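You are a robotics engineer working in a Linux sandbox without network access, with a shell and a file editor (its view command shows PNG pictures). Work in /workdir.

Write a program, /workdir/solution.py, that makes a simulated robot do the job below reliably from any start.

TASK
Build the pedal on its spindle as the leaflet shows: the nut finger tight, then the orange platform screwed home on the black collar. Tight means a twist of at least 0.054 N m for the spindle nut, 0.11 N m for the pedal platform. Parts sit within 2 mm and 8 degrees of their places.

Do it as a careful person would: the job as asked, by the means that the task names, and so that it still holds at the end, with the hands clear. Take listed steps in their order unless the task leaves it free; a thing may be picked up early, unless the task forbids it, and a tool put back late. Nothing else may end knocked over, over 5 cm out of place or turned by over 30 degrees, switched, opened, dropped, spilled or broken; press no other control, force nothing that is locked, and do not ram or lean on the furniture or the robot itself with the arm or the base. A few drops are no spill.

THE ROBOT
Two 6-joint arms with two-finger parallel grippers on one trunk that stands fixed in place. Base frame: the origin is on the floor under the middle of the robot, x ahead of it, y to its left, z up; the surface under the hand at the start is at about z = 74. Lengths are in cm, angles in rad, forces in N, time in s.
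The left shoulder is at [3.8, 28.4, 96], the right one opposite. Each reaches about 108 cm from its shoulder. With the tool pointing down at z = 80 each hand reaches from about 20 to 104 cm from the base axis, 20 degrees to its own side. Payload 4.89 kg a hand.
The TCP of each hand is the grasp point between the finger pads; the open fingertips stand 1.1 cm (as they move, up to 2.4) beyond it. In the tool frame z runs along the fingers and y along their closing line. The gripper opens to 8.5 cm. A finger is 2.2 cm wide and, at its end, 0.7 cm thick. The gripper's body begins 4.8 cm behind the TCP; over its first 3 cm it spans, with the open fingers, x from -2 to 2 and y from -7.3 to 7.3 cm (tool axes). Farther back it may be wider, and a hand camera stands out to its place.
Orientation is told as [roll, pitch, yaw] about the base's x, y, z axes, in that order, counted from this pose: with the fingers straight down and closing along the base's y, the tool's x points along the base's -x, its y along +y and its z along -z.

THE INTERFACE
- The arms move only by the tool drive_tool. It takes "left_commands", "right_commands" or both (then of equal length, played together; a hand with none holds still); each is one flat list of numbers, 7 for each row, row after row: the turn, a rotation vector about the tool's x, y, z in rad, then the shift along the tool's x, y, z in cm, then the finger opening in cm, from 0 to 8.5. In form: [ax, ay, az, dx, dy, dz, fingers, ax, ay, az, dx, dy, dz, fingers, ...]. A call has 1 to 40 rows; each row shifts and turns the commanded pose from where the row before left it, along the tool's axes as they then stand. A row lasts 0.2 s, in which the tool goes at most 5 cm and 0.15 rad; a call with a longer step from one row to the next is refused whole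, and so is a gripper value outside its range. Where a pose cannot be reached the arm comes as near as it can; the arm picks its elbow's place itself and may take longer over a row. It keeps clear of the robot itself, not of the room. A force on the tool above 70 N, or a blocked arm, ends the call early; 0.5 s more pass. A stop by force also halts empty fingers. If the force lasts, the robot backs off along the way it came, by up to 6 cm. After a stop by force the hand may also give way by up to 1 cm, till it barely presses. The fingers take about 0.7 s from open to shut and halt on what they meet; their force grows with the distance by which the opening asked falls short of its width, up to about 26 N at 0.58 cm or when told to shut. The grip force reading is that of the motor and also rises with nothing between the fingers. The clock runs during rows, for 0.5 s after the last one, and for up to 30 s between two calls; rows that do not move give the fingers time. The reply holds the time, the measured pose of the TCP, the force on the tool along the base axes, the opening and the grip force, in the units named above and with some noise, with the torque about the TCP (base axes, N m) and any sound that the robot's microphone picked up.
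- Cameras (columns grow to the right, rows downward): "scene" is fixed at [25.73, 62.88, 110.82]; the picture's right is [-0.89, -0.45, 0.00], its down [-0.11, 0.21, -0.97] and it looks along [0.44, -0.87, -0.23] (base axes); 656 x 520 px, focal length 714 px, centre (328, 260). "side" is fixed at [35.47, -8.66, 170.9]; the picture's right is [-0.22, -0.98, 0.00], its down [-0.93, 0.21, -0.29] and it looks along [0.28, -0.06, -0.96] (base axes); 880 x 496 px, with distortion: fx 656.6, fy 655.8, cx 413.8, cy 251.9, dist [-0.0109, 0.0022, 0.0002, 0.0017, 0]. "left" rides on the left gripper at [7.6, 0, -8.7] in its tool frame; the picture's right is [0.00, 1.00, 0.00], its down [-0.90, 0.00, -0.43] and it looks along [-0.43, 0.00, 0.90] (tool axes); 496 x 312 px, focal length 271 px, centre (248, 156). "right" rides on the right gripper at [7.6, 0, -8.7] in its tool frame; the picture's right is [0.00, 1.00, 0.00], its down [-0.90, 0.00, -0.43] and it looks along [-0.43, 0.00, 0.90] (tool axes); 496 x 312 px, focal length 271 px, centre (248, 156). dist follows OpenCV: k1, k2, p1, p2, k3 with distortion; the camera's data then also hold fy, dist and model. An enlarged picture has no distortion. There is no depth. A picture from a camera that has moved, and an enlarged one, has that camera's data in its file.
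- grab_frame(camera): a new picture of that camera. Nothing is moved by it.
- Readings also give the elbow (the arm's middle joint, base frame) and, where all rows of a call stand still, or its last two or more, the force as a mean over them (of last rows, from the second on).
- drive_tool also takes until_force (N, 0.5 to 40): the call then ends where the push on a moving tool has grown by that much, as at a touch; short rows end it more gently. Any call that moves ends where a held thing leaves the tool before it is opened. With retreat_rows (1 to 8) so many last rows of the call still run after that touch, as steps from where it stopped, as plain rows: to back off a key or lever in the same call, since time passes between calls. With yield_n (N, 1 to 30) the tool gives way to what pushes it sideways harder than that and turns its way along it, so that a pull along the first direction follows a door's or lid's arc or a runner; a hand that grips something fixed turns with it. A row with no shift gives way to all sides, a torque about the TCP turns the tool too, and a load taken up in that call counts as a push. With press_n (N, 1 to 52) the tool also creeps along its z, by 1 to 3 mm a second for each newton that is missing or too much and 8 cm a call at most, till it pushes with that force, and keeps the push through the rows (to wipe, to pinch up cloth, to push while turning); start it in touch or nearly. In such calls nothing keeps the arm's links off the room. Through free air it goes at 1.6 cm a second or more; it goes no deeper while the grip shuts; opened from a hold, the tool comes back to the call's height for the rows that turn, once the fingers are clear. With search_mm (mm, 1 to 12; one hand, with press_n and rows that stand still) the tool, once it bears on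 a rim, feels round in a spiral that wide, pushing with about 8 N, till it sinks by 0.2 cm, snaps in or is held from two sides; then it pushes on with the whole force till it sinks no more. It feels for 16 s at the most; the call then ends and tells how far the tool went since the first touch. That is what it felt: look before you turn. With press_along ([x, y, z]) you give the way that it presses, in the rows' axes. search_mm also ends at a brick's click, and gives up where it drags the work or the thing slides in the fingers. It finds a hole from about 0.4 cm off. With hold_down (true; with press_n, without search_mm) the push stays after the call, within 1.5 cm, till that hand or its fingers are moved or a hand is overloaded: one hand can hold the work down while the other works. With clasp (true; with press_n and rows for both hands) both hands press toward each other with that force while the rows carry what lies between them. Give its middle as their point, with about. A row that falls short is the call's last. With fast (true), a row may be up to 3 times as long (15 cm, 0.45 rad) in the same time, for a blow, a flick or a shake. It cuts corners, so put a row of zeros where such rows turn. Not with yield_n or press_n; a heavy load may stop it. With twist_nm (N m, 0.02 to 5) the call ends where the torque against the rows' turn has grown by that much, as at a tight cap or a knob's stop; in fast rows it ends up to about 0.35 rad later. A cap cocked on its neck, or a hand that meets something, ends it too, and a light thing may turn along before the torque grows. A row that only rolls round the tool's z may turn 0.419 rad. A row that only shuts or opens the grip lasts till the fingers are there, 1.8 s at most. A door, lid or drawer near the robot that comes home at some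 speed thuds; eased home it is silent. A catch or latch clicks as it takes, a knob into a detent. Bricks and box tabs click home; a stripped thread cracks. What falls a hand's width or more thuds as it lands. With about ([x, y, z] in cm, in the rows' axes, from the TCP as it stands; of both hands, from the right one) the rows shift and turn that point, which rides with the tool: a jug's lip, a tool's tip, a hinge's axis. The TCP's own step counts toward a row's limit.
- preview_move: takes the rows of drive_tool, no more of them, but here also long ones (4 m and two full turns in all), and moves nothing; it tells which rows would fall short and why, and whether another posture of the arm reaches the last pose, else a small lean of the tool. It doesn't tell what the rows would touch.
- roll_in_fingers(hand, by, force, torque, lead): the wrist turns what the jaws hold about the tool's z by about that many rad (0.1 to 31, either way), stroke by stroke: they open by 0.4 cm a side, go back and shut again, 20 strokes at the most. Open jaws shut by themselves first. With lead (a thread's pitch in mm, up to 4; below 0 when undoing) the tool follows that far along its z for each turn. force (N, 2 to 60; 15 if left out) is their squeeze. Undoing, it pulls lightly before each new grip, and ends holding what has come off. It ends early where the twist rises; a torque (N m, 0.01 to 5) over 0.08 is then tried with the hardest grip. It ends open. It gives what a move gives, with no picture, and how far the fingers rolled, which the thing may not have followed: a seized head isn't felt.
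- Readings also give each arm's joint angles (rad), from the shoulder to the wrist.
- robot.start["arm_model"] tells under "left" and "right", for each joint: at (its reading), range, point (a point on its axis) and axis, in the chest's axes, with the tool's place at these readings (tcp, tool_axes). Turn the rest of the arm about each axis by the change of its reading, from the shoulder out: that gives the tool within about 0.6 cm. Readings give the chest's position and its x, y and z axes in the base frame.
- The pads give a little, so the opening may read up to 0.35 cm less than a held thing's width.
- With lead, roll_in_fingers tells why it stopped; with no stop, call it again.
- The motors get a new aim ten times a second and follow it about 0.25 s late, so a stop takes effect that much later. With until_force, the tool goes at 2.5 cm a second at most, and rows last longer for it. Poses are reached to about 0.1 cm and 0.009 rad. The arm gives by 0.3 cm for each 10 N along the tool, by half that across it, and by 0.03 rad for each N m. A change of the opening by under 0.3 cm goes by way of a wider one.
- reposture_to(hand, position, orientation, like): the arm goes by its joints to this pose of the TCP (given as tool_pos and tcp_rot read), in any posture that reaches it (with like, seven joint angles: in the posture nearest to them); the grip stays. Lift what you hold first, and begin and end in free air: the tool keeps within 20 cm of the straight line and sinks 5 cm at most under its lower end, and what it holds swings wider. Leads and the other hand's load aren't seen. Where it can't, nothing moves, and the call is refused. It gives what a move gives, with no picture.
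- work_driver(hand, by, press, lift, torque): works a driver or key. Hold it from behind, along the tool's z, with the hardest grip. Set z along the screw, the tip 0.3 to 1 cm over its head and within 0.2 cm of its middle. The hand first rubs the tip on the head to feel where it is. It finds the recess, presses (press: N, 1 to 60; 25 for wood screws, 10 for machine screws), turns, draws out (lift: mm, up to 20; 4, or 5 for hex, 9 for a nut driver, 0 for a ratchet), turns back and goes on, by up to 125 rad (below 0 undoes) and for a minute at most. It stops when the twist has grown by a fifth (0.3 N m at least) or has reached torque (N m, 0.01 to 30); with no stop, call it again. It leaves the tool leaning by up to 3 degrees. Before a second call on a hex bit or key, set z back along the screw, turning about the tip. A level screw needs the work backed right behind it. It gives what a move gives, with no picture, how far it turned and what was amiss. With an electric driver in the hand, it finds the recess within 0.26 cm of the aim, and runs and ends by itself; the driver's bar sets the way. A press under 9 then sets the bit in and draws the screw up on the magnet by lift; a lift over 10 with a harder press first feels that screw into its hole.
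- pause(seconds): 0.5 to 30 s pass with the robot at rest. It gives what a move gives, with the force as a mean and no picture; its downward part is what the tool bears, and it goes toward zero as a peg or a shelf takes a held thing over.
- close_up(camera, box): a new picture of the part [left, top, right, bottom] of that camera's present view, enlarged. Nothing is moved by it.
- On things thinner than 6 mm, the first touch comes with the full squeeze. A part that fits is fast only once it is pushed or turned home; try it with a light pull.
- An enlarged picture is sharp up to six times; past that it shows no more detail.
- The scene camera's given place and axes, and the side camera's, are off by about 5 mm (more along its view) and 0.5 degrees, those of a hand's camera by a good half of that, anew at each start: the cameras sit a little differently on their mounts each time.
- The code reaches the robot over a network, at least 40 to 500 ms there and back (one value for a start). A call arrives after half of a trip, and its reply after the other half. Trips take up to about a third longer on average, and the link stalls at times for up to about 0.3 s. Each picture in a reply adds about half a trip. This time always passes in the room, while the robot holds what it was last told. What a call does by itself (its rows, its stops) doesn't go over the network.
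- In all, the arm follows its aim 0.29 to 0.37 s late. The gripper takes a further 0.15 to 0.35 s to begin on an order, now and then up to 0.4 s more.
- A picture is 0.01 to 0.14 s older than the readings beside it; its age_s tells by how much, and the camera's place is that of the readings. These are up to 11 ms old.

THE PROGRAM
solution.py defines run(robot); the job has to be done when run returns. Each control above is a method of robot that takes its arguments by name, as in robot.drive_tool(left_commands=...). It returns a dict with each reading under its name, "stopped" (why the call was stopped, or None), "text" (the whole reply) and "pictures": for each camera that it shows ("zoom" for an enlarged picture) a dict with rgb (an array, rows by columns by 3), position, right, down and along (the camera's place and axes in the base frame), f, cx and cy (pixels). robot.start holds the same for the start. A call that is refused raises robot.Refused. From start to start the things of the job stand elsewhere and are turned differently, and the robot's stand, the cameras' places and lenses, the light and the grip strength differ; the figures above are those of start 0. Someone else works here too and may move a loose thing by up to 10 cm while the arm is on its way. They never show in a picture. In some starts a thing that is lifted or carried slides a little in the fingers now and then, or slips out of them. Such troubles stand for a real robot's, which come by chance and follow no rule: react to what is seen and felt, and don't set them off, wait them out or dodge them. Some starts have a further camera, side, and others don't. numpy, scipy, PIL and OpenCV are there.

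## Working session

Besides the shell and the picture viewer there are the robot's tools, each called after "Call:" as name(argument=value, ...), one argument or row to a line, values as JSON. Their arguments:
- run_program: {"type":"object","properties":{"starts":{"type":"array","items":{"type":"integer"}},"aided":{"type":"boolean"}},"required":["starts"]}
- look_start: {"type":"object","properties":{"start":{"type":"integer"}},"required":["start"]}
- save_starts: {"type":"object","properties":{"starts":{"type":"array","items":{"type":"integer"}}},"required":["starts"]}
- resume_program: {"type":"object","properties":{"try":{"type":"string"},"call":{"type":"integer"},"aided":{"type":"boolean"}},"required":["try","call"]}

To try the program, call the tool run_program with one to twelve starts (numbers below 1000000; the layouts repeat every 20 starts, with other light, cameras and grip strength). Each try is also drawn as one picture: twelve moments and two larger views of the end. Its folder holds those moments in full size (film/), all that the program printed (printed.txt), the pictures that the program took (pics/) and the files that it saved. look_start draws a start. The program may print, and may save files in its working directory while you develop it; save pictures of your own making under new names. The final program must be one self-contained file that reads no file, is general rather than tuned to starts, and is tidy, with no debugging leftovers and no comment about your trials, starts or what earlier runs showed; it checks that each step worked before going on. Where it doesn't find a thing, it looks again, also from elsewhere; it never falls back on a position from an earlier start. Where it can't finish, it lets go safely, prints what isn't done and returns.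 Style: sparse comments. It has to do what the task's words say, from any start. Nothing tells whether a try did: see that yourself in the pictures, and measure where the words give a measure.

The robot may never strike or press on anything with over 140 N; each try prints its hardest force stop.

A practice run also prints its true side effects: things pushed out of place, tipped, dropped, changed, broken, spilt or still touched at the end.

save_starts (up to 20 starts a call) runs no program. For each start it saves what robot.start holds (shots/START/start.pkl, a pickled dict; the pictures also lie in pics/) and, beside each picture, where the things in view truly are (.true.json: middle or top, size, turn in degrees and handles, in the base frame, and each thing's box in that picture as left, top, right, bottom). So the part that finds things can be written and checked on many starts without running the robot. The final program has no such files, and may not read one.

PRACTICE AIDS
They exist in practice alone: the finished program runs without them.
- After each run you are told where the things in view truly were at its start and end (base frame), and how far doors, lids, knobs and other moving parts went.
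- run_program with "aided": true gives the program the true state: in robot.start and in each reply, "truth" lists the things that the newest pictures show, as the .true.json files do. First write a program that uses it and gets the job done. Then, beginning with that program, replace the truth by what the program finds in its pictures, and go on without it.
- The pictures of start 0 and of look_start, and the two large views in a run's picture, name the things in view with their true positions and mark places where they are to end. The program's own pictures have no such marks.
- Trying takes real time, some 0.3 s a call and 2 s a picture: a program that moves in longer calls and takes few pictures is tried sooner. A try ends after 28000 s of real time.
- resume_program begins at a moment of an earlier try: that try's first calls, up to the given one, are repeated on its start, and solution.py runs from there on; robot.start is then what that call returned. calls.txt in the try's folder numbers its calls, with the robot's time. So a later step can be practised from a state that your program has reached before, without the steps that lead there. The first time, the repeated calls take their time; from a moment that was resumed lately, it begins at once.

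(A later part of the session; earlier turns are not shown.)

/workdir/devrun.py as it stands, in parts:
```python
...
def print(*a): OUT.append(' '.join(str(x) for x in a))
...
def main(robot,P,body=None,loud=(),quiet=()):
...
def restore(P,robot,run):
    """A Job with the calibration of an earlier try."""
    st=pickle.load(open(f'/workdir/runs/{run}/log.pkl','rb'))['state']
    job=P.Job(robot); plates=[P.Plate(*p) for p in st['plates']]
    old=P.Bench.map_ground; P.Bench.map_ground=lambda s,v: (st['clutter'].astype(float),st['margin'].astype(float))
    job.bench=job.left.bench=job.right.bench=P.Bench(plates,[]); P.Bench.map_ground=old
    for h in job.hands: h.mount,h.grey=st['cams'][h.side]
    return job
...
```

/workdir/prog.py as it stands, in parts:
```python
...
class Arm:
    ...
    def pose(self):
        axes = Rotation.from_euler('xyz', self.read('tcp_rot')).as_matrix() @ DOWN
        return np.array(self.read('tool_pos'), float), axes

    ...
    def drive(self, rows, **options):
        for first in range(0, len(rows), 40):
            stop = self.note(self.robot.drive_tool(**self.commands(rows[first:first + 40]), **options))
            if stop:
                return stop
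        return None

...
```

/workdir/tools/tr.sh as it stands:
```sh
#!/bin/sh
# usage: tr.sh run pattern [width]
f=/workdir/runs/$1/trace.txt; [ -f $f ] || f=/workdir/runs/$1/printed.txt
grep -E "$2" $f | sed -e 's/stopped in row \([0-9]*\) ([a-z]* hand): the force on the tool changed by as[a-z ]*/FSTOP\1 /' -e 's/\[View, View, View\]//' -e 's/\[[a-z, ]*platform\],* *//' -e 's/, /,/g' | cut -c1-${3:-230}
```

```bash
cd /workdir; r=$(ls runs | tail -1); echo $r; tools/tr.sh $r '.' 400 | grep -v "detect\|examine\|pick\|roll(0.040\|STOP.*torque grew" | sed -n '/start_thread(/,$p' | sed -e 's/d\[[^]]*\] //; s/stopped in row \([0-9]*\)[^|]*/STOP\1 /; s/ -> None//' | cut -c1-175 | head -150
```

```text
023_start4
n81 t562  r.start_thread(3.050,5.236)
n82 t564   r.roll(-3.051) | at [64.29,-1.94,90.6] F[-0.1,-0.8,-0.2] Tz0.03 gap1.03/19.5
n91 t581   r.roll(5.236,0.300 [[press_n,3]]) | at [64.15,-2.09,88.92] F[1.2,-2.1,2.6] Tz-0.01 gap1.03/19.4
n93 t584  start_thread | at [64.15,-2.09,88.92] F[1.9,-2.3,1.2] Tz0.03 gap1.03/20.3
n98 t594  r.inspect(nut,11.050) -> <nut [64.2,-1.97,86.73] tilt1 yaw27 m0.57 e2.5> | at [53.99,-7.39,97.56] F[0.1,0.3,-1.2] Tz-0.01 gap8.52/0.0 pic21 TRUE nut [64.2,-2.0,86.7]
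n100 t599   r.roll(0.001) | at [64.2,-2.02,90.66] F[0.1,0.4,-0.7] Tz0.02 gap2.0/0.0
n105 t609   r.roll(4.189,0.300,0.100 [[twist_nm,0.050]]) | at [64.22,-2.0,88.92] F[0.1,0.1,0.4] Tz0.02 gap1.01/6.0
n107 t614   r.roll(-4.189) | at [64.15,-2.01,88.96] F[-0.5,0.1,0.4] Tz0.03 gap1.96/0.0
n110 t621   r.roll(4.189,0.300,0.100 [[twist_nm,0.050]]) | at [64.21,-1.97,88.95] F[0.7,-0.6,-0.4] Tz-0.04 gap0.98/4.5
n112 t625   r.roll(-4.189) | at [64.18,-1.95,89.03] F[0.2,0.3,-0.2] Tz0.03 gap1.99/0.1
n115 t632   r.roll(4.189,0.300,0.100 [[twist_nm,0.050]]) | at [64.18,-2.0,88.95] F[2.5,0.5,-0.3] Tz0.02 gap0.99/4.0
n117 t636   r.roll(-4.189) | at [64.15,-1.98,88.98] F[0.0,0.4,-0.5] Tz-0.01 gap2.01/0.0
n120 t643   r.roll(4.189,0.300,0.100 [[twist_nm,0.050]]) | at [64.2,-2.0,88.93] F[0.4,0.9,0.7] Tz0.03 gap1.0/3.9
n122 t648   r.roll(-4.189) | at [64.16,-1.97,88.95] F[-0.7,0.4,0.5] Tz-0.01 gap2.02/0.1
n125 t654   r.roll(4.189,0.300,0.100 [[twist_nm,0.050]]) | at [64.2,-2.0,88.86] F[1.1,-2.3,0.6] Tz-0.02 gap1.0/4.1
n127 t659   r.roll(-4.189) | at [64.08,-2.0,88.9] F[0.5,0.3,-0.1] Tz-0.02 gap2.0/0.1
n131 t667   r.roll(4.189,0.300,0.100 [[twist_nm,0.050]]) | at [64.21,-2.0,88.8] F[-0.7,-0.6,-0.8] Tz0.03 gap0.99/4.5
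n133 t671   r.roll(-4.189) | at [64.19,-1.98,88.82] F[-1.5,-0.6,-0.8] Tz0.01 gap2.01/0.0
n136 t679   r.roll(4.189,0.300,0.100 [[twist_nm,0.050]]) | at [64.18,-1.97,88.74] F[0.1,-0.3,-0.3] Tz0.02 gap0.99/4.7
n138 t684   r.roll(-4.189) | at [64.18,-1.97,88.82] F[0.0,0.2,-0.8] Tz-0.01 gap2.01/0.1
      STOP drive_tool STOP13 
n142 t692   r.roll(4.189,0.300,0.100 [[twist_nm,0.050]]) -> STOP13 | at [64.17,-1.87,89.0] F[-0.2,-0.1,0.3] Tz0.0 gap0.72/0.0
n144 t696   r.roll(-2.094) | at [64.15,-1.86,89.0] F[-0.4,-0.2,-0.9] Tz0.0 gap1.99/0.1
n156 t711    r.twist(5) -> 0.046 | at [64.21,-2.0,88.43] F[0.4,0.1,0.4] Tz0.04 gap1.02/19.4
n163 t720    r.twist(5) -> 0.044 | at [64.21,-2.0,88.43] F[-0.2,-0.1,-1.1] Tz0.07 gap1.02/20.1
n169 t728    r.twist(5) -> 0.052 | at [64.21,-2.0,88.43] F[-0.1,-0.2,0.3] Tz0.04 gap1.02/19.5
n176 t737    r.twist(5) -> 0.050 | at [64.2,-2.01,88.45] F[-0.2,0.4,-0.3] Tz0.03 gap0.99/19.7
n182 t745    r.twist(5) -> 0.056 | at [64.19,-2.01,88.46] F[-1.0,0.7,0.3] Tz0.03 gap0.99/20.0
n188 t753    r.twist(5) -> 0.078 | at [64.2,-2.0,88.52] F[-0.1,-0.5,0.0] Tz0.09 gap1.05/20.1
n194 t761    r.twist(5) -> 0.088 | at [64.2,-2.0,88.47] F[-0.1,-0.6,1.3] Tz0.12 gap1.05/20.1
n200 t769    r.twist(5) -> 0.084 | at [64.18,-2.01,88.42] F[-0.1,-0.2,1.4] Tz0.12 gap1.05/19.8
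n206 t776    r.twist(5) -> 0.090 | at [64.19,-2.01,88.42] F[1.0,-0.1,0.2] Tz0.06 gap1.05/19.8
n212 t784    r.twist(5) -> 0.108 | at [64.19,-2.01,88.41] F[-0.1,0.2,0.0] Tz0.11 gap1.05/19.9
n218 t792    r.twist(6) -> 0.117 | at [64.19,-2.01,88.41] F[0.4,-0.3,-0.6] Tz0.1 gap1.05/19.5
n218 t792   r.tighten(0.094,1.400) -> 0.117 | at [64.19,-2.01,88.41] F[0.4,-0.3,-0.6] Tz0.1 gap1.05/19.5
n219 t794  run_down(<nut [64.2,-1.97,86.73] tilt1 yaw27 m0.57 e2.5>,3.050,5.236) -> 0.117
n223 t799  r.inspect(nut,11.050) -> <nut [64.21,-1.96,86.22] tilt5 yaw24 m0.46 e1.8> | at [54.11,-7.57,97.55] F[0.1,-0.1,0.2] Tz0.01 gap8.52/0.0 pic23 TRUE nut [64.2,-2.0,86.2
n223 t799 screw_nut
n223 t799 screw_platform()
n250 t841     r.grip(1.800) -> 1.810 | at [67.54,-18.97,86.3] F[0.0,-0.7,-0.1] Tz0.0 gap1.81/17.3
n250 t841    r.take(<platform [67.62,-18.95,81.08] tilt0 yaw180 m0.50 e23.7>,G([67.62,-18.95,86.34] yp(1.57,-0.00) op2.80)) | at [67.54,-18.97,86.3] F[0.0,-0.7,-0.1] Tz0.0 gap
n251 t844  r.fetch(platform,) | at [67.64,-18.93,90.42] F[0.9,0.4,-1.3] Tz-0.02 gap1.81/17.6 cpu6
n253 t852  r.roll(-2.613,0.250) | at [64.1,-2.0,98.5] F[0.3,-0.3,-1.1] Tz-0.01 gap1.8/16.4
n255 t874   r.search(3) ->  | at [64.12,-1.94,92.85] F[1.4,0.6,5.1] Tz0.02 gap1.8/17.5 load[-0.0,0.0,5.22] bot[-0.01,-0.02,7.75]
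n255 t874  r.slide_on(9.550,2.613) | at [64.12,-1.94,92.85] F[1.4,0.6,5.1] Tz0.02 gap1.8/17.5
n261 t886  r.inspect(platform,6.950) -> <platform [64.32,-1.87,87.12] tilt1 yaw59 m0.58 e28.8> | at [54.14,3.52,98.04] F[0.3,0.6,0.0] Tz0.0 gap8.53/0.2 pic32 TRUE platform [64
n261 t886  screw_home(<platform [64.32,-1.87,87.12] tilt1 yaw59 m0.58 e28.8>)
n263 t892    l.repose([45.95,30.06,103.99],yp(2.64,1.45),[0.500,0.200,0,1.700,0.300,-1.570,0]) | at [45.95,30.03,104.02] F[0.3,-0.5,0.7] Tz0.06 gap8.52/0.0
n275 t916    l.grip(2.160) -> 2.140 | at [62.75,-1.22,81.2] F[0.2,0.3,-0.1] Tz0.0 gap2.14/17.6
n275 t916   hold_collar()
n282 t931    r.grip(1.800) -> 1.860 | at [64.22,-2.07,92.5] F[0.5,1.5,-0.4] Tz0.02 gap1.86/19.7
n282 t931   grip_hub(<platform [64.32,-1.87,87.12] tilt1 yaw59 m0.58 e28.8>,2.900)
n283 t934   r.roll(3.142,0.250,0.100 [[twist_nm,0.060]]) | at [64.17,-1.98,92.46] F[-0.2,-0.5,-0.6] Tz0.03 gap1.86/19.6
n292 t954    r.grip(1.800) -> 1.810 | at [64.15,-1.98,92.35] F[-0.9,-0.3,0.2] Tz0.01 gap1.81/19.1
n292 t954   grip_hub(<platform [64.32,-1.87,87.07] tilt1 yaw-122 m0.00 e0.0>,2.900)
n293 t959   r.roll(3.142,0.250,0.100 [[twist_nm,0.060]]) | at [64.15,-2.01,92.4] F[0.4,0.4,-0.9] Tz0.03 gap1.81/20.1
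n301 t979    r.grip(1.800) -> 1.820 | at [64.1,-2.01,92.36] F[0.2,-0.7,-0.2] Tz-0.01 gap1.82/17.5
n301 t979   grip_hub(<platform [64.32,-1.87,87.02] tilt1 yaw58 m0.00 e0.0>,2.900)
n302 t984   r.roll(3.142,0.250,0.100 [[twist_nm,0.060]]) | at [64.12,-2.0,92.35] F[0.5,0.0,0.1] Tz0.03 gap1.82/17.9
n310 t1004    r.grip(1.800) -> 1.820 | at [64.17,-2.01,92.38] F[-0.9,0.3,0.3] Tz-0.01 gap1.82/17.6
n310 t1004   grip_hub(<platform [64.32,-1.87,86.97] tilt1 yaw-122 m0.00 e0.0>,2.900)
n311 t1007   r.roll(3.142,0.250,0.100 [[twist_nm,0.060]]) | at [64.14,-1.97,92.33] F[-0.6,0.1,-0.3] Tz-0.02 gap1.82/17.6
n319 t1027    r.grip(1.800) -> 1.860 | at [64.18,-2.03,92.27] F[0.8,-0.1,-0.5] Tz0.01 gap1.86/17.5
n319 t1027   grip_hub(<platform [64.32,-1.87,86.92] tilt1 yaw58 m0.00 e0.0>,2.900)
n320 t1031   r.roll(3.142,0.250,0.100 [[twist_nm,0.060]]) | at [64.13,-2.01,92.22] F[1.6,0.7,-0.6] Tz0.01 gap1.86/17.3
n329 t1051    r.grip(1.800) -> 1.850 | at [64.15,-2.0,92.22] F[1.0,0.2,-0.2] Tz-0.03 gap1.85/19.2
n329 t1051   grip_hub(<platform [64.32,-1.87,86.87] tilt1 yaw-122 m0.00 e0.0>,2.900)
n330 t1055   r.roll(3.142,0.250,0.100 [[twist_nm,0.060]]) | at [64.19,-1.97,92.18] F[0.6,-0.9,0.3] Tz0.01 gap1.85/19.8
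n338 t1073    r.grip(1.800) -> 1.860 | at [64.17,-2.0,92.17] F[-0.3,-0.1,1.2] Tz-0.01 gap1.86/19.8
n338 t1073   grip_hub(<platform [64.32,-1.87,86.83] tilt1 yaw58 m0.00 e0.0>,2.900)
n339 t1077   r.roll(3.142,0.250,0.100 [[twist_nm,0.060]]) | at [64.15,-2.01,92.12] F[-0.3,-1.5,-0.1] Tz-0.01 gap1.86/20.0
n348 t1096    r.grip(1.800) -> 1.860 | at [64.25,-1.99,92.22] F[-0.1,-1.0,0.1] Tz-0.02 gap1.86/19.7
n348 t1096   grip_hub(<platform [64.32,-1.87,86.83] tilt1 yaw-122 m0.00 e0.0>,2.900)
n349 t1100   r.roll(3.142,0.250,0.100 [[twist_nm,0.060]]) -> STOP13 | at [64.2,-2.05,92.17] F[-1.1,0.0,0.4] Tz-0.12 gap1.86/19.8
n356 t1109    r.twist(5) -> 0.086 | at [64.2,-2.04,92.17] F[0.0,-0.9,-0.6] Tz0.05 gap1.86/19.5
n363 t1118    r.twist(5) -> 0.098 | at [64.2,-2.04,92.17] F[0.1,0.7,-0.1] Tz0.09 gap1.86/20.2
n369 t1125    r.twist(5) -> 0.114 | at [64.19,-2.04,92.17] F[0.4,-0.6,0.1] Tz0.1 gap1.86/19.5
n375 t1133    r.twist(5) -> 0.124 | at [64.19,-2.03,92.17] F[-0.5,0.2,0.8] Tz0.09 gap1.86/19.8
n381 t1140    r.twist(5) -> 0.116 | at [64.19,-2.03,92.16] F[0.2,0.0,-0.9] Tz0.12 gap1.86/19.4
n387 t1148    r.twist(5) -> 0.134 | at [64.21,-2.05,92.17] F[-0.6,0.4,-0.3] Tz0.15 gap1.86/19.4
n393 t1156    r.twist(5) -> 0.152 | at [64.21,-2.05,92.17] F[-0.6,-0.7,-0.2] Tz0.18 gap1.86/19.2
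n399 t1163    r.twist(5) -> 0.158 | at [64.21,-2.05,92.16] F[-0.7,0.1,-0.2] Tz0.14 gap1.86/20.0
n405 t1171    r.twist(5) -> 0.152 | at [64.21,-2.04,92.16] F[-0.4,0.5,-0.3] Tz0.08 gap1.86/19.6
n411 t1179    r.twist(5) -> 0.182 | at [64.21,-2.04,92.16] F[0.7,0.1,0.0] Tz0.17 gap1.86/19.8
n417 t1187    r.twist(6) -> 0.118 | at [64.21,-2.04,92.16] F[-0.4,0.6,0.5] Tz0.12 gap1.86/19.3
n417 t1187   r.tighten(0.160,1.300) -> 0.118 | at [64.21,-2.04,92.16] F[-0.4,0.6,0.5] Tz0.12 gap1.86/19.3
n426 t1207    r.grip(1.800) -> 1.850 | at [64.31,-1.97,92.09] F[-0.1,-0.9,0.3] Tz-0.01 gap1.85/18.8
n426 t1207   grip_hub(<platform [64.32,-1.87,86.83] tilt1 yaw44 m0.00 e0.0>,2.900)
n427 t1208   r.roll(3.142,0.250,0.100 [[twist_nm,0.060]]) -> STOP2 | at [64.3,-1.98,92.09] F[0.0,-1.1,0.4] Tz-0.05 gap1.85/18.9
n434 t1216    r.twist(5) -> 0.108 | at [64.28,-2.0,92.07] F[-0.6,-0.2,-0.1] Tz0.11 gap1.85/19.3
n440 t1224    r.twist(5) -> 0.094 | at [64.28,-2.0,92.07] F[-0.5,0.4,-0.1] Tz0.09 gap1.85/19.7
n450 t1236    r.twist(5) -> 0.074 | at [64.28,-2.0,92.07] F[-0.2,-0.8,0.0] Tz0.09 gap1.85/19.2
n456 t1244    r.twist(5) -> 0.116 | at [64.27,-2.0,92.07] F[0.3,-0.8,0.5] Tz0.1 gap1.85/18.8
n462 t1252    r.twist(5) -> 0.128 | at [64.33,-1.97,92.07] F[-1.5,-1.4,0.6] Tz0.12 gap1.85/19.3
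n468 t1259    r.twist(5) -> 0.134 | at [64.31,-1.97,92.07] F[-0.5,-0.8,-0.2] Tz0.08 gap1.85/18.7
n474 t1267    r.twist(5) -> 0.104 | at [64.27,-1.99,92.07] F[-0.9,0.2,0.1] Tz0.1 gap1.85/19.7
n483 t1279    r.twist(5) -> 0.100 | at [64.25,-2.01,92.1] F[-0.1,0.6,-0.6] Tz0.07 gap1.85/19.6
n489 t1286    r.twist(5) -> 0.112 | at [64.25,-2.01,92.11] F[-0.4,0.3,-0.7] Tz0.07 gap1.85/19.5
n495 t1294    r.twist(5) -> 0.128 | at [64.25,-2.01,92.12] F[0.0,-0.8,-0.4] Tz0.14 gap1.85/19.1
n501 t1302    r.twist(5) -> 0.126 | at [64.25,-2.01,92.12] F[0.6,-0.4,-1.1] Tz0.12 gap1.85/18.8
n507 t1309    r.twist(5) -> 0.154 | at [64.27,-2.0,92.11] F[-1.9,-1.9,0.4] Tz0.16 gap1.85/19.5
n515 t1319    r.twist(5) -> 0.104 | at [64.28,-1.98,92.13] F[-1.2,0.0,-0.1] Tz0.04 gap1.85/19.0
n526 t1333    r.twist(5) -> 0.112 | at [64.23,-1.97,92.17] F[-0.3,-0.2,0.2] Tz0.09 gap1.85/19.3
n532 t1340    r.twist(5) -> 0.112 | at [64.26,-1.98,92.16] F[-0.5,-0.3,0.2] Tz0.08 gap1.85/19.3
n538 t1348    r.twist(5) -> 0.114 | at [64.25,-1.98,92.13] F[0.0,-0.1,-0.8] Tz0.11 gap1.85/19.7
n544 t1356    r.twist(5) -> 0.110 | at [64.25,-1.97,92.12] F[-0.1,0.0,0.7] Tz0.14 gap1.85/19.1
n550 t1364    r.twist(6) -> 0.090 | at [64.25,-1.97,92.12] F[0.0,1.0,0.3] Tz0.07 gap1.85/19.1
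n550 t1364   r.tighten(0.160,1.300) -> 0.090 | at [64.25,-1.97,92.12] F[0.0,1.0,0.3] Tz0.07 gap1.85/19.1
n558 t1380    r.grip(1.800) -> 1.830 | at [64.19,-2.02,92.15] F[0.9,-1.4,0.8] Tz0.01 gap1.83/20.0
n558 t1380   grip_hub(<platform [64.32,-1.87,86.83] tilt1 yaw-30 m0.00 e0.0>,2.900)
n559 t1381   r.roll(3.142,0.250,0.100 [[twist_nm,0.060]]) -> STOP2 | at [64.18,-2.02,92.13] F[-0.8,-0.1,0.2] Tz-0.09 gap1.83/19.6
n569 t1394    r.twist(5) -> 0.128 | at [64.25,-1.96,92.11] F[-1.5,-0.3,0.6] Tz0.13 gap1.83/20.0
n575 t1401    r.twist(5) -> 0.124 | at [64.24,-1.96,92.11] F[-0.5,0.1,0.3] Tz0.1 gap1.83/20.2
n581 t1409    r.twist(5) -> 0.158 | at [64.23,-1.96,92.11] F[0.0,0.0,0.6] Tz0.12 gap1.83/20.0
n587 t1416    r.twist(5) -> 0.156 | at [64.2,-1.99,92.12] F[0.1,-0.4,-0.6] Tz0.14 gap1.83/20.3
n593 t1424    r.twist(5) -> 0.126 | at [64.16,-2.0,92.11] F[0.7,0.1,-0.9] Tz0.11 gap1.83/19.8
n600 t1433    r.twist(5) -> 0.112 | at [64.16,-2.0,92.11] F[0.3,0.5,-0.3] Tz0.12 gap1.83/19.4
n613 t1449    r.twist(5) -> 0.138 | at [64.15,-1.99,92.15] F[0.6,-0.4,-1.9] Tz0.13 gap1.83/19.7
n619 t1457    r.twist(5) -> 0.094 | at [64.17,-2.0,92.16] F[-0.2,0.8,-0.4] Tz0.1 gap1.83/20.5
n631 t1472    r.twist(5) -> 0.144 | at [64.17,-1.99,92.17] F[0.1,0.2,0.2] Tz0.13 gap1.83/19.8
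n637 t1479    r.twist(5) -> 0.154 | at [64.17,-1.99,92.15] F[0.6,-0.1,-0.8] Tz0.16 gap1.83/20.0
n643 t1487    r.twist(5) -> 0.110 | at [64.17,-1.98,92.16] F[0.6,0.0,0.9] Tz0.1 gap1.83/20.8
n652 t1498    r.twist(6) -> 0.080 | at [64.17,-1.99,92.2] F[0.0,-0.2,0.1] Tz0.06 gap1.83/19.9
n652 t1498   r.tighten(0.160,1.300) -> 0.080 | at [64.17,-1.99,92.2] F[0.0,-0.2,0.1] Tz0.06 gap1.83/19.9
n660 t1518    r.grip(1.800) -> 1.860 | at [64.22,-1.98,92.12] F[0.4,-0.7,-0.8] Tz0.02 gap1.86/19.7
n660 t1518   grip_hub(<platform [64.32,-1.87,86.83] tilt1 yaw-103 m0.00 e0.0>,2.900)
n661 t1519   r.roll(3.142,0.250,0.100 [[twist_nm,0.060]]) -> STOP2 | at [64.22,-1.99,92.11] F[1.0,-0.5,0.7] Tz-0.17 gap1.86/19.7
n668 t1528    r.twist(5) -> 0.126 | at [64.21,-1.98,92.11] F[-0.1,-0.3,-0.5] Tz0.09 gap1.86/20.4
n674 t1536    r.twist(5) -> 0.104 | at [64.22,-1.97,92.11] F[-0.6,-0.5,-0.8] Tz0.11 gap1.86/20.0
n682 t1546    r.twist(5) -> 0.106 | at [64.22,-1.97,92.12] F[-0.8,0.5,-0.8] Tz0.11 gap1.86/20.0
n688 t1553    r.twist(5) -> 0.100 | at [64.22,-1.96,92.12] F[0.1,0.0,-0.5] Tz0.09 gap1.86/20.3
n699 t1567    r.twist(5) -> 0.132 | at [64.25,-2.0,92.12] F[-0.1,0.7,0.3] Tz0.16 gap1.86/19.5
n705 t1574    r.twist(5) -> 0.144 | at [64.25,-1.99,92.12] F[-0.4,-0.2,-0.1] Tz0.11 gap1.86/19.8
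n711 t1582    r.twist(5) -> 0.162 | at [64.25,-1.99,92.12] F[-0.1,0.1,-1.2] Tz0.1 gap1.86/19.0
n717 t1590    r.twist(6) -> 0.107 | at [64.25,-1.99,92.12] F[-0.6,-0.1,-0.1] Tz0.14 gap1.86/19.4
n717 t1590   r.tighten(0.160,1.300) -> 0.107 | at [64.25,-1.99,92.12] F[-0.6,-0.1,-0.1] Tz0.14 gap1.86/19.4
n725 t1604    r.grip(1.800) -> 1.840 | at [64.11,-1.94,92.18] F[1.7,1.0,0.6] Tz0.02 gap1.84/19.9
n725 t1604   grip_hub(<platform [64.32,-1.87,86.83] tilt1 yaw-139 m0.00 e0.0>,2.900)
n726 t1605   r.roll(3.142,0.250,0.100 [[twist_nm,0.060]]) -> STOP2 | at [64.11,-1.94,92.18] F[0.6,0.6,-0.5] Tz-0.08 gap1.84/19.7
n732 t1613    r.twist(5) -> 0.144 | at [64.12,-1.93,92.18] F[1.1,1.0,-0.1] Tz0.12 gap1.84/19.9
n738 t1620    r.twist(5) -> 0.128 | at [64.12,-1.92,92.18] F[0.1,-0.1,-0.2] Tz0.14 gap1.84/19.8
n750 t1635    r.twist(5) -> 0.112 | at [64.11,-1.88,92.2] F[1.1,0.8,-0.7] Tz0.07 gap1.84/19.4
n756 t1643    r.twist(5) -> 0.124 | at [64.12,-1.87,92.2] F[-0.3,0.0,0.0] Tz0.11 gap1.84/19.4
n763 t1652    r.twist(5) -> 0.088 | at [64.12,-1.86,92.2] F[1.6,0.6,1.0] Tz0.06 gap1.84/19.5
n773 t1664    r.twist(5) -> 0.100 | at [64.09,-1.94,92.22] F[1.1,1.1,0.5] Tz0.08 gap1.84/19.9
n779 t1671    r.twist(5) -> 0.134 | at [64.16,-1.88,92.18] F[0.0,1.0,1.0] Tz0.08 gap1.84/19.4
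n785 t1679    r.twist(5) -> 0.140 | at [64.16,-1.88,92.18] F[0.6,0.9,0.0] Tz0.16 gap1.84/19.8
n791 t1687    r.twist(5) -> 0.166 | at [64.17,-1.87,92.18] F[0.8,-0.3,3.2] Tz0.15 gap1.84/19.4
n797 t1694    r.twist(6) -> 0.137 | at [64.17,-1.87,92.18] F[0.5,0.4,3.7] Tz0.09 gap1.84/19.5
n797 t1694   r.tighten(0.160,1.300) -> 0.137 | at [64.17,-1.87,92.18] F[0.5,0.4,3.7] Tz0.09 gap1.84/19.5
```

```bash
cd /workdir; cat > solution.py <<'E'
import sys; sys.path.insert(0,'/workdir')
import prog, devrun
from prog import *
from devrun import print
def body(spy):
    job=devrun.restore(prog,spy,'020_start4'); h=job.right
    def t(name,rows,k=1,**o):
        p,a=h.pose()
        for _ in range(k): h.drive([r+[8.5] for r in rows],**o)
        q,b=h.pose(); S=np.sum(rows,0)*k
        print(name,'asked',S.round(3),'got',Rotation.from_matrix(a.T@b).as_rotvec().round(3),((q-p)@a).round(2))
    t('z.004',[[0,0,0,0,0,.004]]*40,3)
    t('z.014',[[0,0,0,0,0,-.014]]*40,2)
    t('r.0004',[[0,0,.0004,0,0,0]]*40,2)
    t('r.0044',[[0,0,.0044,0,0,0]]*40,1)
    t('roll+z',[[0,0,.3,0,0,.02]]*7+[[0,0,-.3,0,0,.02]]*7,2)
    t('roll+z small',[[0,0,.3,0,0,.005]]*7+[[0,0,-.3,0,0,.005]]*7,6)
    t('roll+z twist',[[0,0,.3,0,0,.02]]*7+[[0,0,-.3,0,0,.02]]*7,2,twist_nm=.5)
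    for sec in (.5,4):
        v=[spy.pause(seconds=sec)['right_wrist_torque'][2] for _ in range(16)]; print(sec,np.mean(v).round(3),np.std(v).round(3))
    v=[spy.drive_tool(right_commands=[0,0,0,0,0,0,8.5]*10)['right_wrist_torque'][2] for _ in range(16)]; print('rows',np.mean(v).round(3),np.std(v).round(3))
    print(spy.pause(seconds=2)['text'][:900])
def run(robot): devrun.main(robot, prog, body)
E
```

```text
(no output)
```

Call:
resume_program(
  try="020_start4",
  call=212,
)

```text
start 4: the program ran to its end; ended at 685 s after 67 calls; force stops 0; side effects: none; picture: runs/024_start4/film.png
truly, at the start (base frame, cm): spindle seal middle [58.2, 16.5, 76.2], turned -90.0 degrees; lock collar middle [68.0, 11.5, 76.9], turned -90.0 degrees; pedal bearing middle [59.5, 11.6, 75.0], turned -80.0 degrees; pedal bearing middle [68.0, 16.5, 76.2], turned -90.0 degrees; bearing sleeve middle [63.2, 14.0, 77.1], turned -90.0 degrees; spindle nut middle [62.7, -16.8, 75.1], turned -98.0 degrees; pedal platform middle [67.7, -19.0, 81.0], turned -90.0 degrees; yellow plug middle [52.7, -38.6, 74.6], turned 0.0 degrees; red plug middle [59.1, -38.6, 74.6], turned 0.0 degrees
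truly, at the end (base frame, cm): lock collar middle [64.2, -2.0, 81.7], turned -98.0 degrees; pedal bearing middle [64.2, -2.0, 82.9], turned -78.0 degrees; pedal bearing middle [64.2, -2.0, 85.6], turned -93.0 degrees; bearing sleeve middle [64.2, -2.0, 84.3], turned -94.0 degrees; spindle nut middle [62.7, -16.8, 75.1], turned -98.0 degrees; pedal platform middle [67.7, -19.0, 81.0], turned -90.0 degrees; yellow plug middle [52.7, -38.6, 74.6], turned 0.0 degrees; red plug middle [59.1, -38.6, 74.6], turned 0.0 degrees; white plug middle [55.9, -45.0, 74.6], turned 0.0 degrees; blue plug middle [62.3, -45.0, 74.6], turned 0.0 degrees
END clock 685.3 calls 67 pics 0
```

```bash
cd /workdir; r=$(ls runs | tail -1); echo $r; cut -c1-200 runs/$r/trace.txt | head -32; tools/tr.sh 023_start4 'STOP drive' 200 | sort | uniq -c | sort -rn | head -5;  tools/tr.sh 023_start4 '.' 300 | tail -12 | cut -c1-200
```

```text
024_start4
z.004 asked [0.   0.   0.   0.   0.   0.48] got [-0.     0.002 -0.   ] [-0.01 -0.    0.  ]
z.014 asked [ 0.    0.    0.    0.    0.   -1.12] got [0. 0. 0.] [-0.01 -0.   -0.83]
r.0004 asked [0.    0.    0.032 0.    0.    0.   ] got [0.    0.    0.027] [0.01 0.03 0.04]
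r.0044 asked [0.    0.    0.176 0.    0.    0.   ] got [0.    0.    0.172] [-0.   -0.01 -0.04]
roll+z asked [ 0.    0.   -0.    0.    0.    0.56] got [-0.002  0.     0.002] [-0.   -0.02  0.57]
roll+z small asked [ 0.    0.   -0.    0.    0.    0.42] got [-0.002 -0.002 -0.004] [-0.   -0.02  0.87]
roll+z twist asked [ 0.    0.   -0.    0.    0.    0.56] got [ 0.001 -0.002  0.005] [-0.03  0.04  0.53]
0.5 0.001 0.016
4 -0.003 0.026
rows -0.001 0.017
clock: 685.3
left_tool_pos: [45.96, 30.05, 103.98]
left_tcp_rot: [-0.002, 0.0, 0.003]
left_contact_force: [0.4, -0.3, 0.2]
left_mean force: [-0.13, 0.09, -0.05]
left_wrist_torque: [-0.02, -0.02, -0.01]
left_finger_gap: 8.52
left_grip_force: 0.0
left_joint angles: [-0.037, -0.202, 0.0, 2.016, 1.813, 1.569, -0.033]
left_elbow: [-2.44, 40.82, 137.5]
right_tool_pos: [46.16, -33.85, 102.75]
right_tcp_rot: [0.0, -0.005, -0.204]
right_contact_force: [0.1, 0.3, -1.2]
right_mean force: [-0.24, -0.07, -0.05]
right_wrist_torque: [-0.01, 0.04, 0.02]
right_finger_gap: 8.54
right_grip_force: 0.0
right_joint angles: [-0.133, -0.216, 0.0, 2.061, 1.85, 1.571, 0.072]
right_elbow: [-2.95, -40.04, 137.52]
chest position: [0.0, -0.0, 96.0]
chest axes: [[1.0, 0.0, 0.0], [0.0, 1.0, 0.0], [0.0, 0.0, 1.0]]
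PLATES [([64.175, -1.977, 74.934], np.float64(-0.0023)), ([63.231, 14.011, 74.934], np.float64(-0.0038)), ([64.138, -18.969, 74.934], np.float64(-0.0027))]
      4       STOP drive_tool stopped in row 2 (right hand): the torque grew by the amount asked; the commanded pose is now the measured one
      1       STOP drive_tool stopped in row 13 (right hand): the torque grew by the amount asked; the commanded pose is now the measured one
      1       STOP drive_tool stopped in row 13 (right hand): the held thing left the tool; the commanded pose is now the measured one
n791 t1687    r.twist(5) -> 0.166 | at [64.17,-1.87,92.18] d[0.06,0.07,0.0] F[0.8,-0.3,3.2] Tz0.15 gap1.84/19.4
n797 t1694    r.twist(6) -> 0.137 | at [64.17,-1.87,92.18] d[0.06,0.07,0.0] F[0.5,0.4,3.7] Tz0.09 gap1.84/19.5
n797 t1694   r.tighten(0.160,1.300) -> 0.137 | at [64.17,-1.87,92.18] d[0.06,0.07,0.0] F[0.5,0.4,3.7] Tz0.09 gap1.84/19.5
n802 t1709    l.repose([45.96,30.06,104.0],yp(-0.00,0.00),[-0.037,-0.202,0.000,2.016,1.813,1.569,-0.033]) -> None | at [45.99,30.05,104.01] d[0.0,0.0,0.0] F[-0.2,-0.1,-0.6] Tz-0.03 gap4.94/0.1
n802 t1709   release_collar() -> None
n802 t1709  screw_home -> 0.137
n806 t1715  r.inspect(platform,6.950) -> <platform [64.25,-1.96,86.76] tilt1 yaw2 m0.60 e41.8> | at [53.84,3.74,98.15] d[-0.11,0.11,0.02] F[-0.2,-0.3,0.4] Tz0.01 gap8.56/0.0 pic34 TRUE platform [64.2,
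n806 t1715  align(<platform [64.25,-1.96,86.76] tilt1 yaw2 m0.60 e41.8>)
n806 t1715  align -> None
n806 t1715 screw_platform -> None
PLATES [([64.175,-1.977,74.934],np.float64(-0.0023)),([63.231,14.011,74.934],np.float64(-0.0038)),([64.138,-18.969,74.934],np.float64(-0.0027))]
END clock 1719.1 calls 807 pics 35
```

```bash
cd /workdir; ls; wc -l src/*.py; cat src/10_base.py
```

```text
__pycache__
base.py
devlog.py
devrun.py
devutil.py
pics
prog.py
runs
shots
solution.py
src
start0
tools
view
  291 src/10_base.py
  106 src/20_plates.py
   53 src/30_survey.py
  259 src/40_parts.py
  166 src/50_bench.py
  136 src/60_grasps.py
  223 src/70_hand.py
  267 src/80_job.py
 1501 total
"""Builds the pedal on its spindle. Lengths are in cm, angles in rad, forces in N, twists in N m."""
import itertools
from collections import namedtuple

import cv2
import numpy as np
from scipy.optimize import least_squares, minimize
from scipy.spatial.transform import Rotation

UP = np.array([0., 0., 1.])
DOWN = np.diag([-1., 1., -1.])
CAMERA_AT = np.array([7.63, 0., -8.68])
CAMERA_AXES = np.array([[0, 1, 0], [-.9026, 0, -.4304], [-.4304, 0, .9026]]).T
FOCAL, WIDTH, HEIGHT = 271., 496, 312
OPEN = 8.5


class Mishap(Exception):
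    """A step went otherwise than planned; it may be tried again."""


class GiveUp(Exception):
    """The job cannot be carried on."""


# ---- Geometry

def rot(vector):
    return Rotation.from_rotvec(vector).as_matrix()


def unit(vector):
    vector = np.asarray(vector, float)
    return vector / np.linalg.norm(vector, axis=-1, keepdims=True)


def heading(yaw):
    return np.array([np.cos(yaw), np.sin(yaw), 0.])


def bearing_of(vector):
    return np.arctan2(vector[1], vector[0])


def at_height(point, z):
    return np.array([point[0], point[1], z], float)


def apart(a, b):
    """The distance between two points as seen from above."""
    return np.linalg.norm((np.asarray(a) - b)[..., :2], axis=-1)


def wrap(angle, period=2 * np.pi):
    return (angle + period / 2) % period - period / 2


def ramp(value, start, full):
    return np.clip((value - start) / (full - start), 0, 1)


def level_grid(x_range, y_range, z, cell):
    x, y = np.meshgrid(np.arange(*x_range, cell), np.arange(*y_range, cell), indexing='ij')
    return np.stack([x, y, np.full_like(x, z)], -1)


def circle(radius, height):
    """Points round the z axis, and the steps between them."""
    angles = np.linspace(0, 2 * np.pi, int(radius * 40) + 6, endpoint=False)
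    spokes = np.stack([np.cos(angles), np.sin(angles), 0 * angles], -1)
    return radius * spokes + height * UP, np.cross(UP, spokes) * radius * angles[1]


def line(start, end, spacing=.13):
    start, end = np.asarray(start, float), np.asarray(end, float)
    n = max(2, int(np.linalg.norm(end - start) / spacing))
    return start + (np.arange(n)[:, None] + .5) / n * (end - start), np.tile((end - start) / n, (n, 1))


def fill_hull(image, pixels, value):
    cv2.fillConvexPoly(image, cv2.convexHull((pixels * 16).round().astype(np.int32)), float(value), shift=4)


# ---- The arm, its gripper and its camera

def pointing(yaw=0., pitch=0.):
    """Tool axes with the fingers down; a positive pitch raises the camera's side."""
    return rot([0, 0, yaw]) @ rot([0, pitch, 0]) @ DOWN


def yaw_and_pitch(axes):
    yaw = np.arctan2(-axes[0, 1], axes[1, 1])
    return np.array([yaw, np.arctan2(-axes[:, 2] @ heading(yaw), -axes[2, 2])])


def viewpoint(point, axes, distance):
    """Where the TCP has to be for the camera to look straight at this point."""
    return np.asarray(point, float) - axes @ (CAMERA_AXES[:, 2] * distance + CAMERA_AT)


def tip_reach(gap):
    """How far the fingertips stand beyond the TCP at this opening."""
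    return float(np.interp(gap, [1.5, 2.5, 4, 6, 8.5], [2.41, 2.39, 2.24, 1.89, 1.07]))


def finger_boxes(gap, opening):
    """The x, y and z ranges, in the tool's axes, that one finger sweeps between two openings."""
    tip, inner, outer = tip_reach(gap), gap / 2, opening / 2
    return [[(-1.1, 1.1), (inner, outer + .7), (tip - .7, tip)],
            [(-1.1, 1.1), (inner, outer + 1.35), (tip - 3.75, tip - .7)],
            [(-1.6, 1.6), (inner + .4, outer + 3.2), (tip - 5.7, tip - 3.2)],
            [(-2.1, 2.1), (0, min(7.3, outer + 5.4)), (-7.8, tip - 5.6)]]


BODY_BOXES = [[(-3.4, 3.4), (0, 7.2), (-10, -7.5)], [(-6.3, 10.8), (0, 3.), (-12, -7.5)],
              [(-4.5, 4.5), (0, 4.5), (-18, -10)], [(-7, 7), (0, 7), (-31, -17)]]


class Arm:
    """One arm; keeps track of the commanded pose from which the rows count."""

    def __init__(self, robot, side, readings):
        self.robot, self.side, self.readings = robot, side, readings
        self.sign = 1 if side == 'left' else -1
        self.opening = min(OPEN, self.read('finger_gap'))
        self.aim, self.aim_axes = self.pose()
        self.mount, self.grey = np.zeros(7), np.zeros(3)

    def read(self, name):
        return self.readings[f'{self.side}_{name}']

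    def pose(self):
        axes = Rotation.from_euler('xyz', self.read('tcp_rot')).as_matrix() @ DOWN
        return np.array(self.read('tool_pos'), float), axes

    def note(self, reply):
        self.readings.update(reply)
        return reply['stopped']

    def commands(self, rows):
        return {f'{self.side}_commands': [float(x) for row in rows for x in row]}

    def drive(self, rows, **options):
        for first in range(0, len(rows), 40):
            stop = self.note(self.robot.drive_tool(**self.commands(rows[first:first + 40]), **options))
            if stop:
                return stop
        return None

    def rows_for(self, path, turn_step=.14):
        rows, here, axes = [], self.aim, self.aim_axes
        for goal, goal_axes, step in path:
            turn, shift = Rotation.from_matrix(axes.T @ goal_axes).as_rotvec(), goal - here
            n = int(np.ceil(max(np.linalg.norm(shift) / step, np.linalg.norm(turn) / turn_step) - 1e-6))
            rows += [[*(turn / n), *(shift / n @ axes @ rot(turn * i / n)), self.opening] for i in range(n)]
            here, axes = goal, goal_axes
        return rows

    def follow(self, path, **options):
        """Drives through (position, axes, step) waypoints; returns why it stopped, if it did."""
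        start = self.aim
        stop = self.drive(self.rows_for(path) + [[0] * 6 + [self.opening]], **options)
        self.aim, self.aim_axes = path[-1][:2]
        actual, axes = self.pose()
        if stop and "row's line" in stop and len(path) == 1:
            way = unit(self.aim - start)
            self.aim = start + way * ((actual - start) @ way)
        elif stop or 'press_n' in options:
            self.aim, self.aim_axes = actual, axes
        return stop

    def go(self, path):
        """Follows a path through free air, and makes sure that the tool has arrived."""
        goal, axes, _ = path[-1]
        for _ in range(3):
            stop = self.follow(path)
            if stop:
                raise Mishap(stop)
            actual, actual_axes = self.pose()
            twist = Rotation.from_matrix(axes.T @ actual_axes).as_rotvec()
            if np.linalg.norm(actual - goal) < .35 and np.linalg.norm(twist) < .03:
                self.aim, self.aim_axes = goal + .3 * (actual - goal), axes @ rot(.3 * twist)
                return
            self.aim, self.aim_axes, path = actual, actual_axes, path[-1:]
        raise Mishap('a pose is out of reach')

    def move(self, goal, axes=None, step=4.):
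        self.go([(goal, self.aim_axes if axes is None else axes, step)])

    def settle(self, goal, axes, within=.045):
        """Comes closer to a pose than one move does; slight leans get the joints off their dead spots."""
        self.move(goal, axes, .5)
        for k in range(8):
            miss = (goal - self.pose()[0]) * [1, 1, 0]
            if np.linalg.norm(miss) < within:
                return
            self.follow([(self.aim + .5 * miss, rot(.005 * heading(2.4 * k)) @ axes, .5)])

    def feel(self, goal, force, step=.2, axes=None):
        """Moves toward the goal until the tool meets this force; tells whether it did."""
        return self.follow([(goal, self.aim_axes if axes is None else axes, step)], until_force=force)

    def reaches(self, path):
        rows = self.rows_for([(goal, axes, 400) for goal, axes, _ in path], np.pi)
        try:
            return 'every row is in reach' in self.robot.preview_move(**self.commands(rows))['text']
        except self.robot.Refused:
            return False

    def repose(self, goal, axes, like):
        """Goes to a pose by the joints, in the posture nearest to these joint angles."""
        orientation = Rotation.from_matrix(axes @ DOWN).as_euler('xyz').tolist()
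        try:
            self.note(self.robot.reposture_to(hand=self.side, position=goal.tolist(), orientation=orientation,
                                              like=list(like)))
        except self.robot.Refused as refusal:
            raise Mishap(str(refusal))
        self.aim, self.aim_axes = self.pose()

    def fingers(self, opening):
        self.opening = opening
        self.drive([[0] * 6 + [opening]])
        return self.read('finger_gap')

    def look(self, at=None, zoom=1.):
        if zoom == 1:
            return View(self, self.robot.grab_frame(camera=self.side)['pictures'][self.side])
        half = np.array([WIDTH, HEIGHT]) / zoom / 2
        middle = np.clip(View(self).project(at), half, [WIDTH, HEIGHT] - half)
        box = [int(round(x)) for x in (*(middle - half), *(middle + half))]
        return View(self, self.robot.close_up(camera=self.side, box=box)['pictures']['zoom'])


class View:
    """A hand camera's picture with the pose that the hand had."""
    table_tint = np.array([-.25, -.25])

    def __init__(self, arm, picture=None):
        picture = picture or dict(rgb=np.zeros((HEIGHT, WIDTH, 3)), f=FOCAL, cx=WIDTH / 2, cy=HEIGHT / 2)
        self.arm, self.rgb = arm, picture['rgb'].astype(np.float32)
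        self.nominal_f, self.centre = picture['f'], np.array([picture['cx'], picture['cy']]) - .5
        self.tcp, self.tool = arm.pose()
        self.gap = arm.read('finger_gap')
        self.set_mount(arm.mount)

    def set_mount(self, mount):
        self.origin = self.tcp + self.tool @ (CAMERA_AT + mount[3:6])
        self.axes = self.tool @ CAMERA_AXES @ rot(mount[:3])
        self.f = self.nominal_f * (1 + mount[6])

    def project(self, points):
        q = (np.asarray(points, float) - self.origin) @ self.axes
        return q[..., :2] / np.maximum(q[..., 2:], .1) * self.f + self.centre

    def on_level(self, pixels, z):
        pixels = (np.asarray(pixels, float) - self.centre) / self.f
        rays = np.concatenate([pixels, np.ones_like(pixels[..., :1])], -1) @ self.axes.T
        return self.origin + rays * (z - self.origin[2]) / rays[..., 2:]

    def scale(self, point):
        return self.f / np.linalg.norm(point - self.origin)

    def inside(self, pixels, margin=1):
        height, width = self.rgb.shape[:2]
        return np.all((pixels >= margin) & (pixels <= [width - 1 - margin, height - 1 - margin]), -1)

    def sample(self, pixels, image=None):
        image = self.rgb if image is None else image
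        grid = np.asarray(pixels, np.float32).reshape(-1, pixels.shape[-2], 2)
        values = cv2.remap(image, grid, None, cv2.INTER_LINEAR, borderMode=cv2.BORDER_REPLICATE)
        return values.reshape(pixels.shape[:-1] + image.shape[2:])

    def past_fingers(self, margin=.3):
        """One where the hand's own fingers do not block the view, else zero."""
        mask = np.ones(self.rgb.shape[:2], np.float32)
        for box, side in itertools.product(finger_boxes(self.gap, self.gap), (-1, 1)):
            corners = np.array(list(itertools.product(*(np.array(box) + [-margin, margin])))) * [1, side, 1]
            fill_hull(mask, self.project(self.tcp + corners @ self.tool.T), 0)
        return mask

    def tones(self):
        """Per pixel: log lightness, and red and blue against green, all counted from the trays' grey."""
        level = np.log(cv2.GaussianBlur(self.rgb, (0, 0), .7) + 4) - self.arm.grey
        light, tint = level.mean(2), level[..., ::2] - level[..., 1:2]
        table = np.linalg.norm(tint - self.table_tint, axis=-1) < .1
        ground = (table | (np.linalg.norm(tint, axis=-1) < .1)) & (abs(light) < .5)
        if ground.mean() > .2:
            light -= np.median((light - .17 * table)[ground])
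        return np.dstack([light, tint]).astype(np.float32)
```

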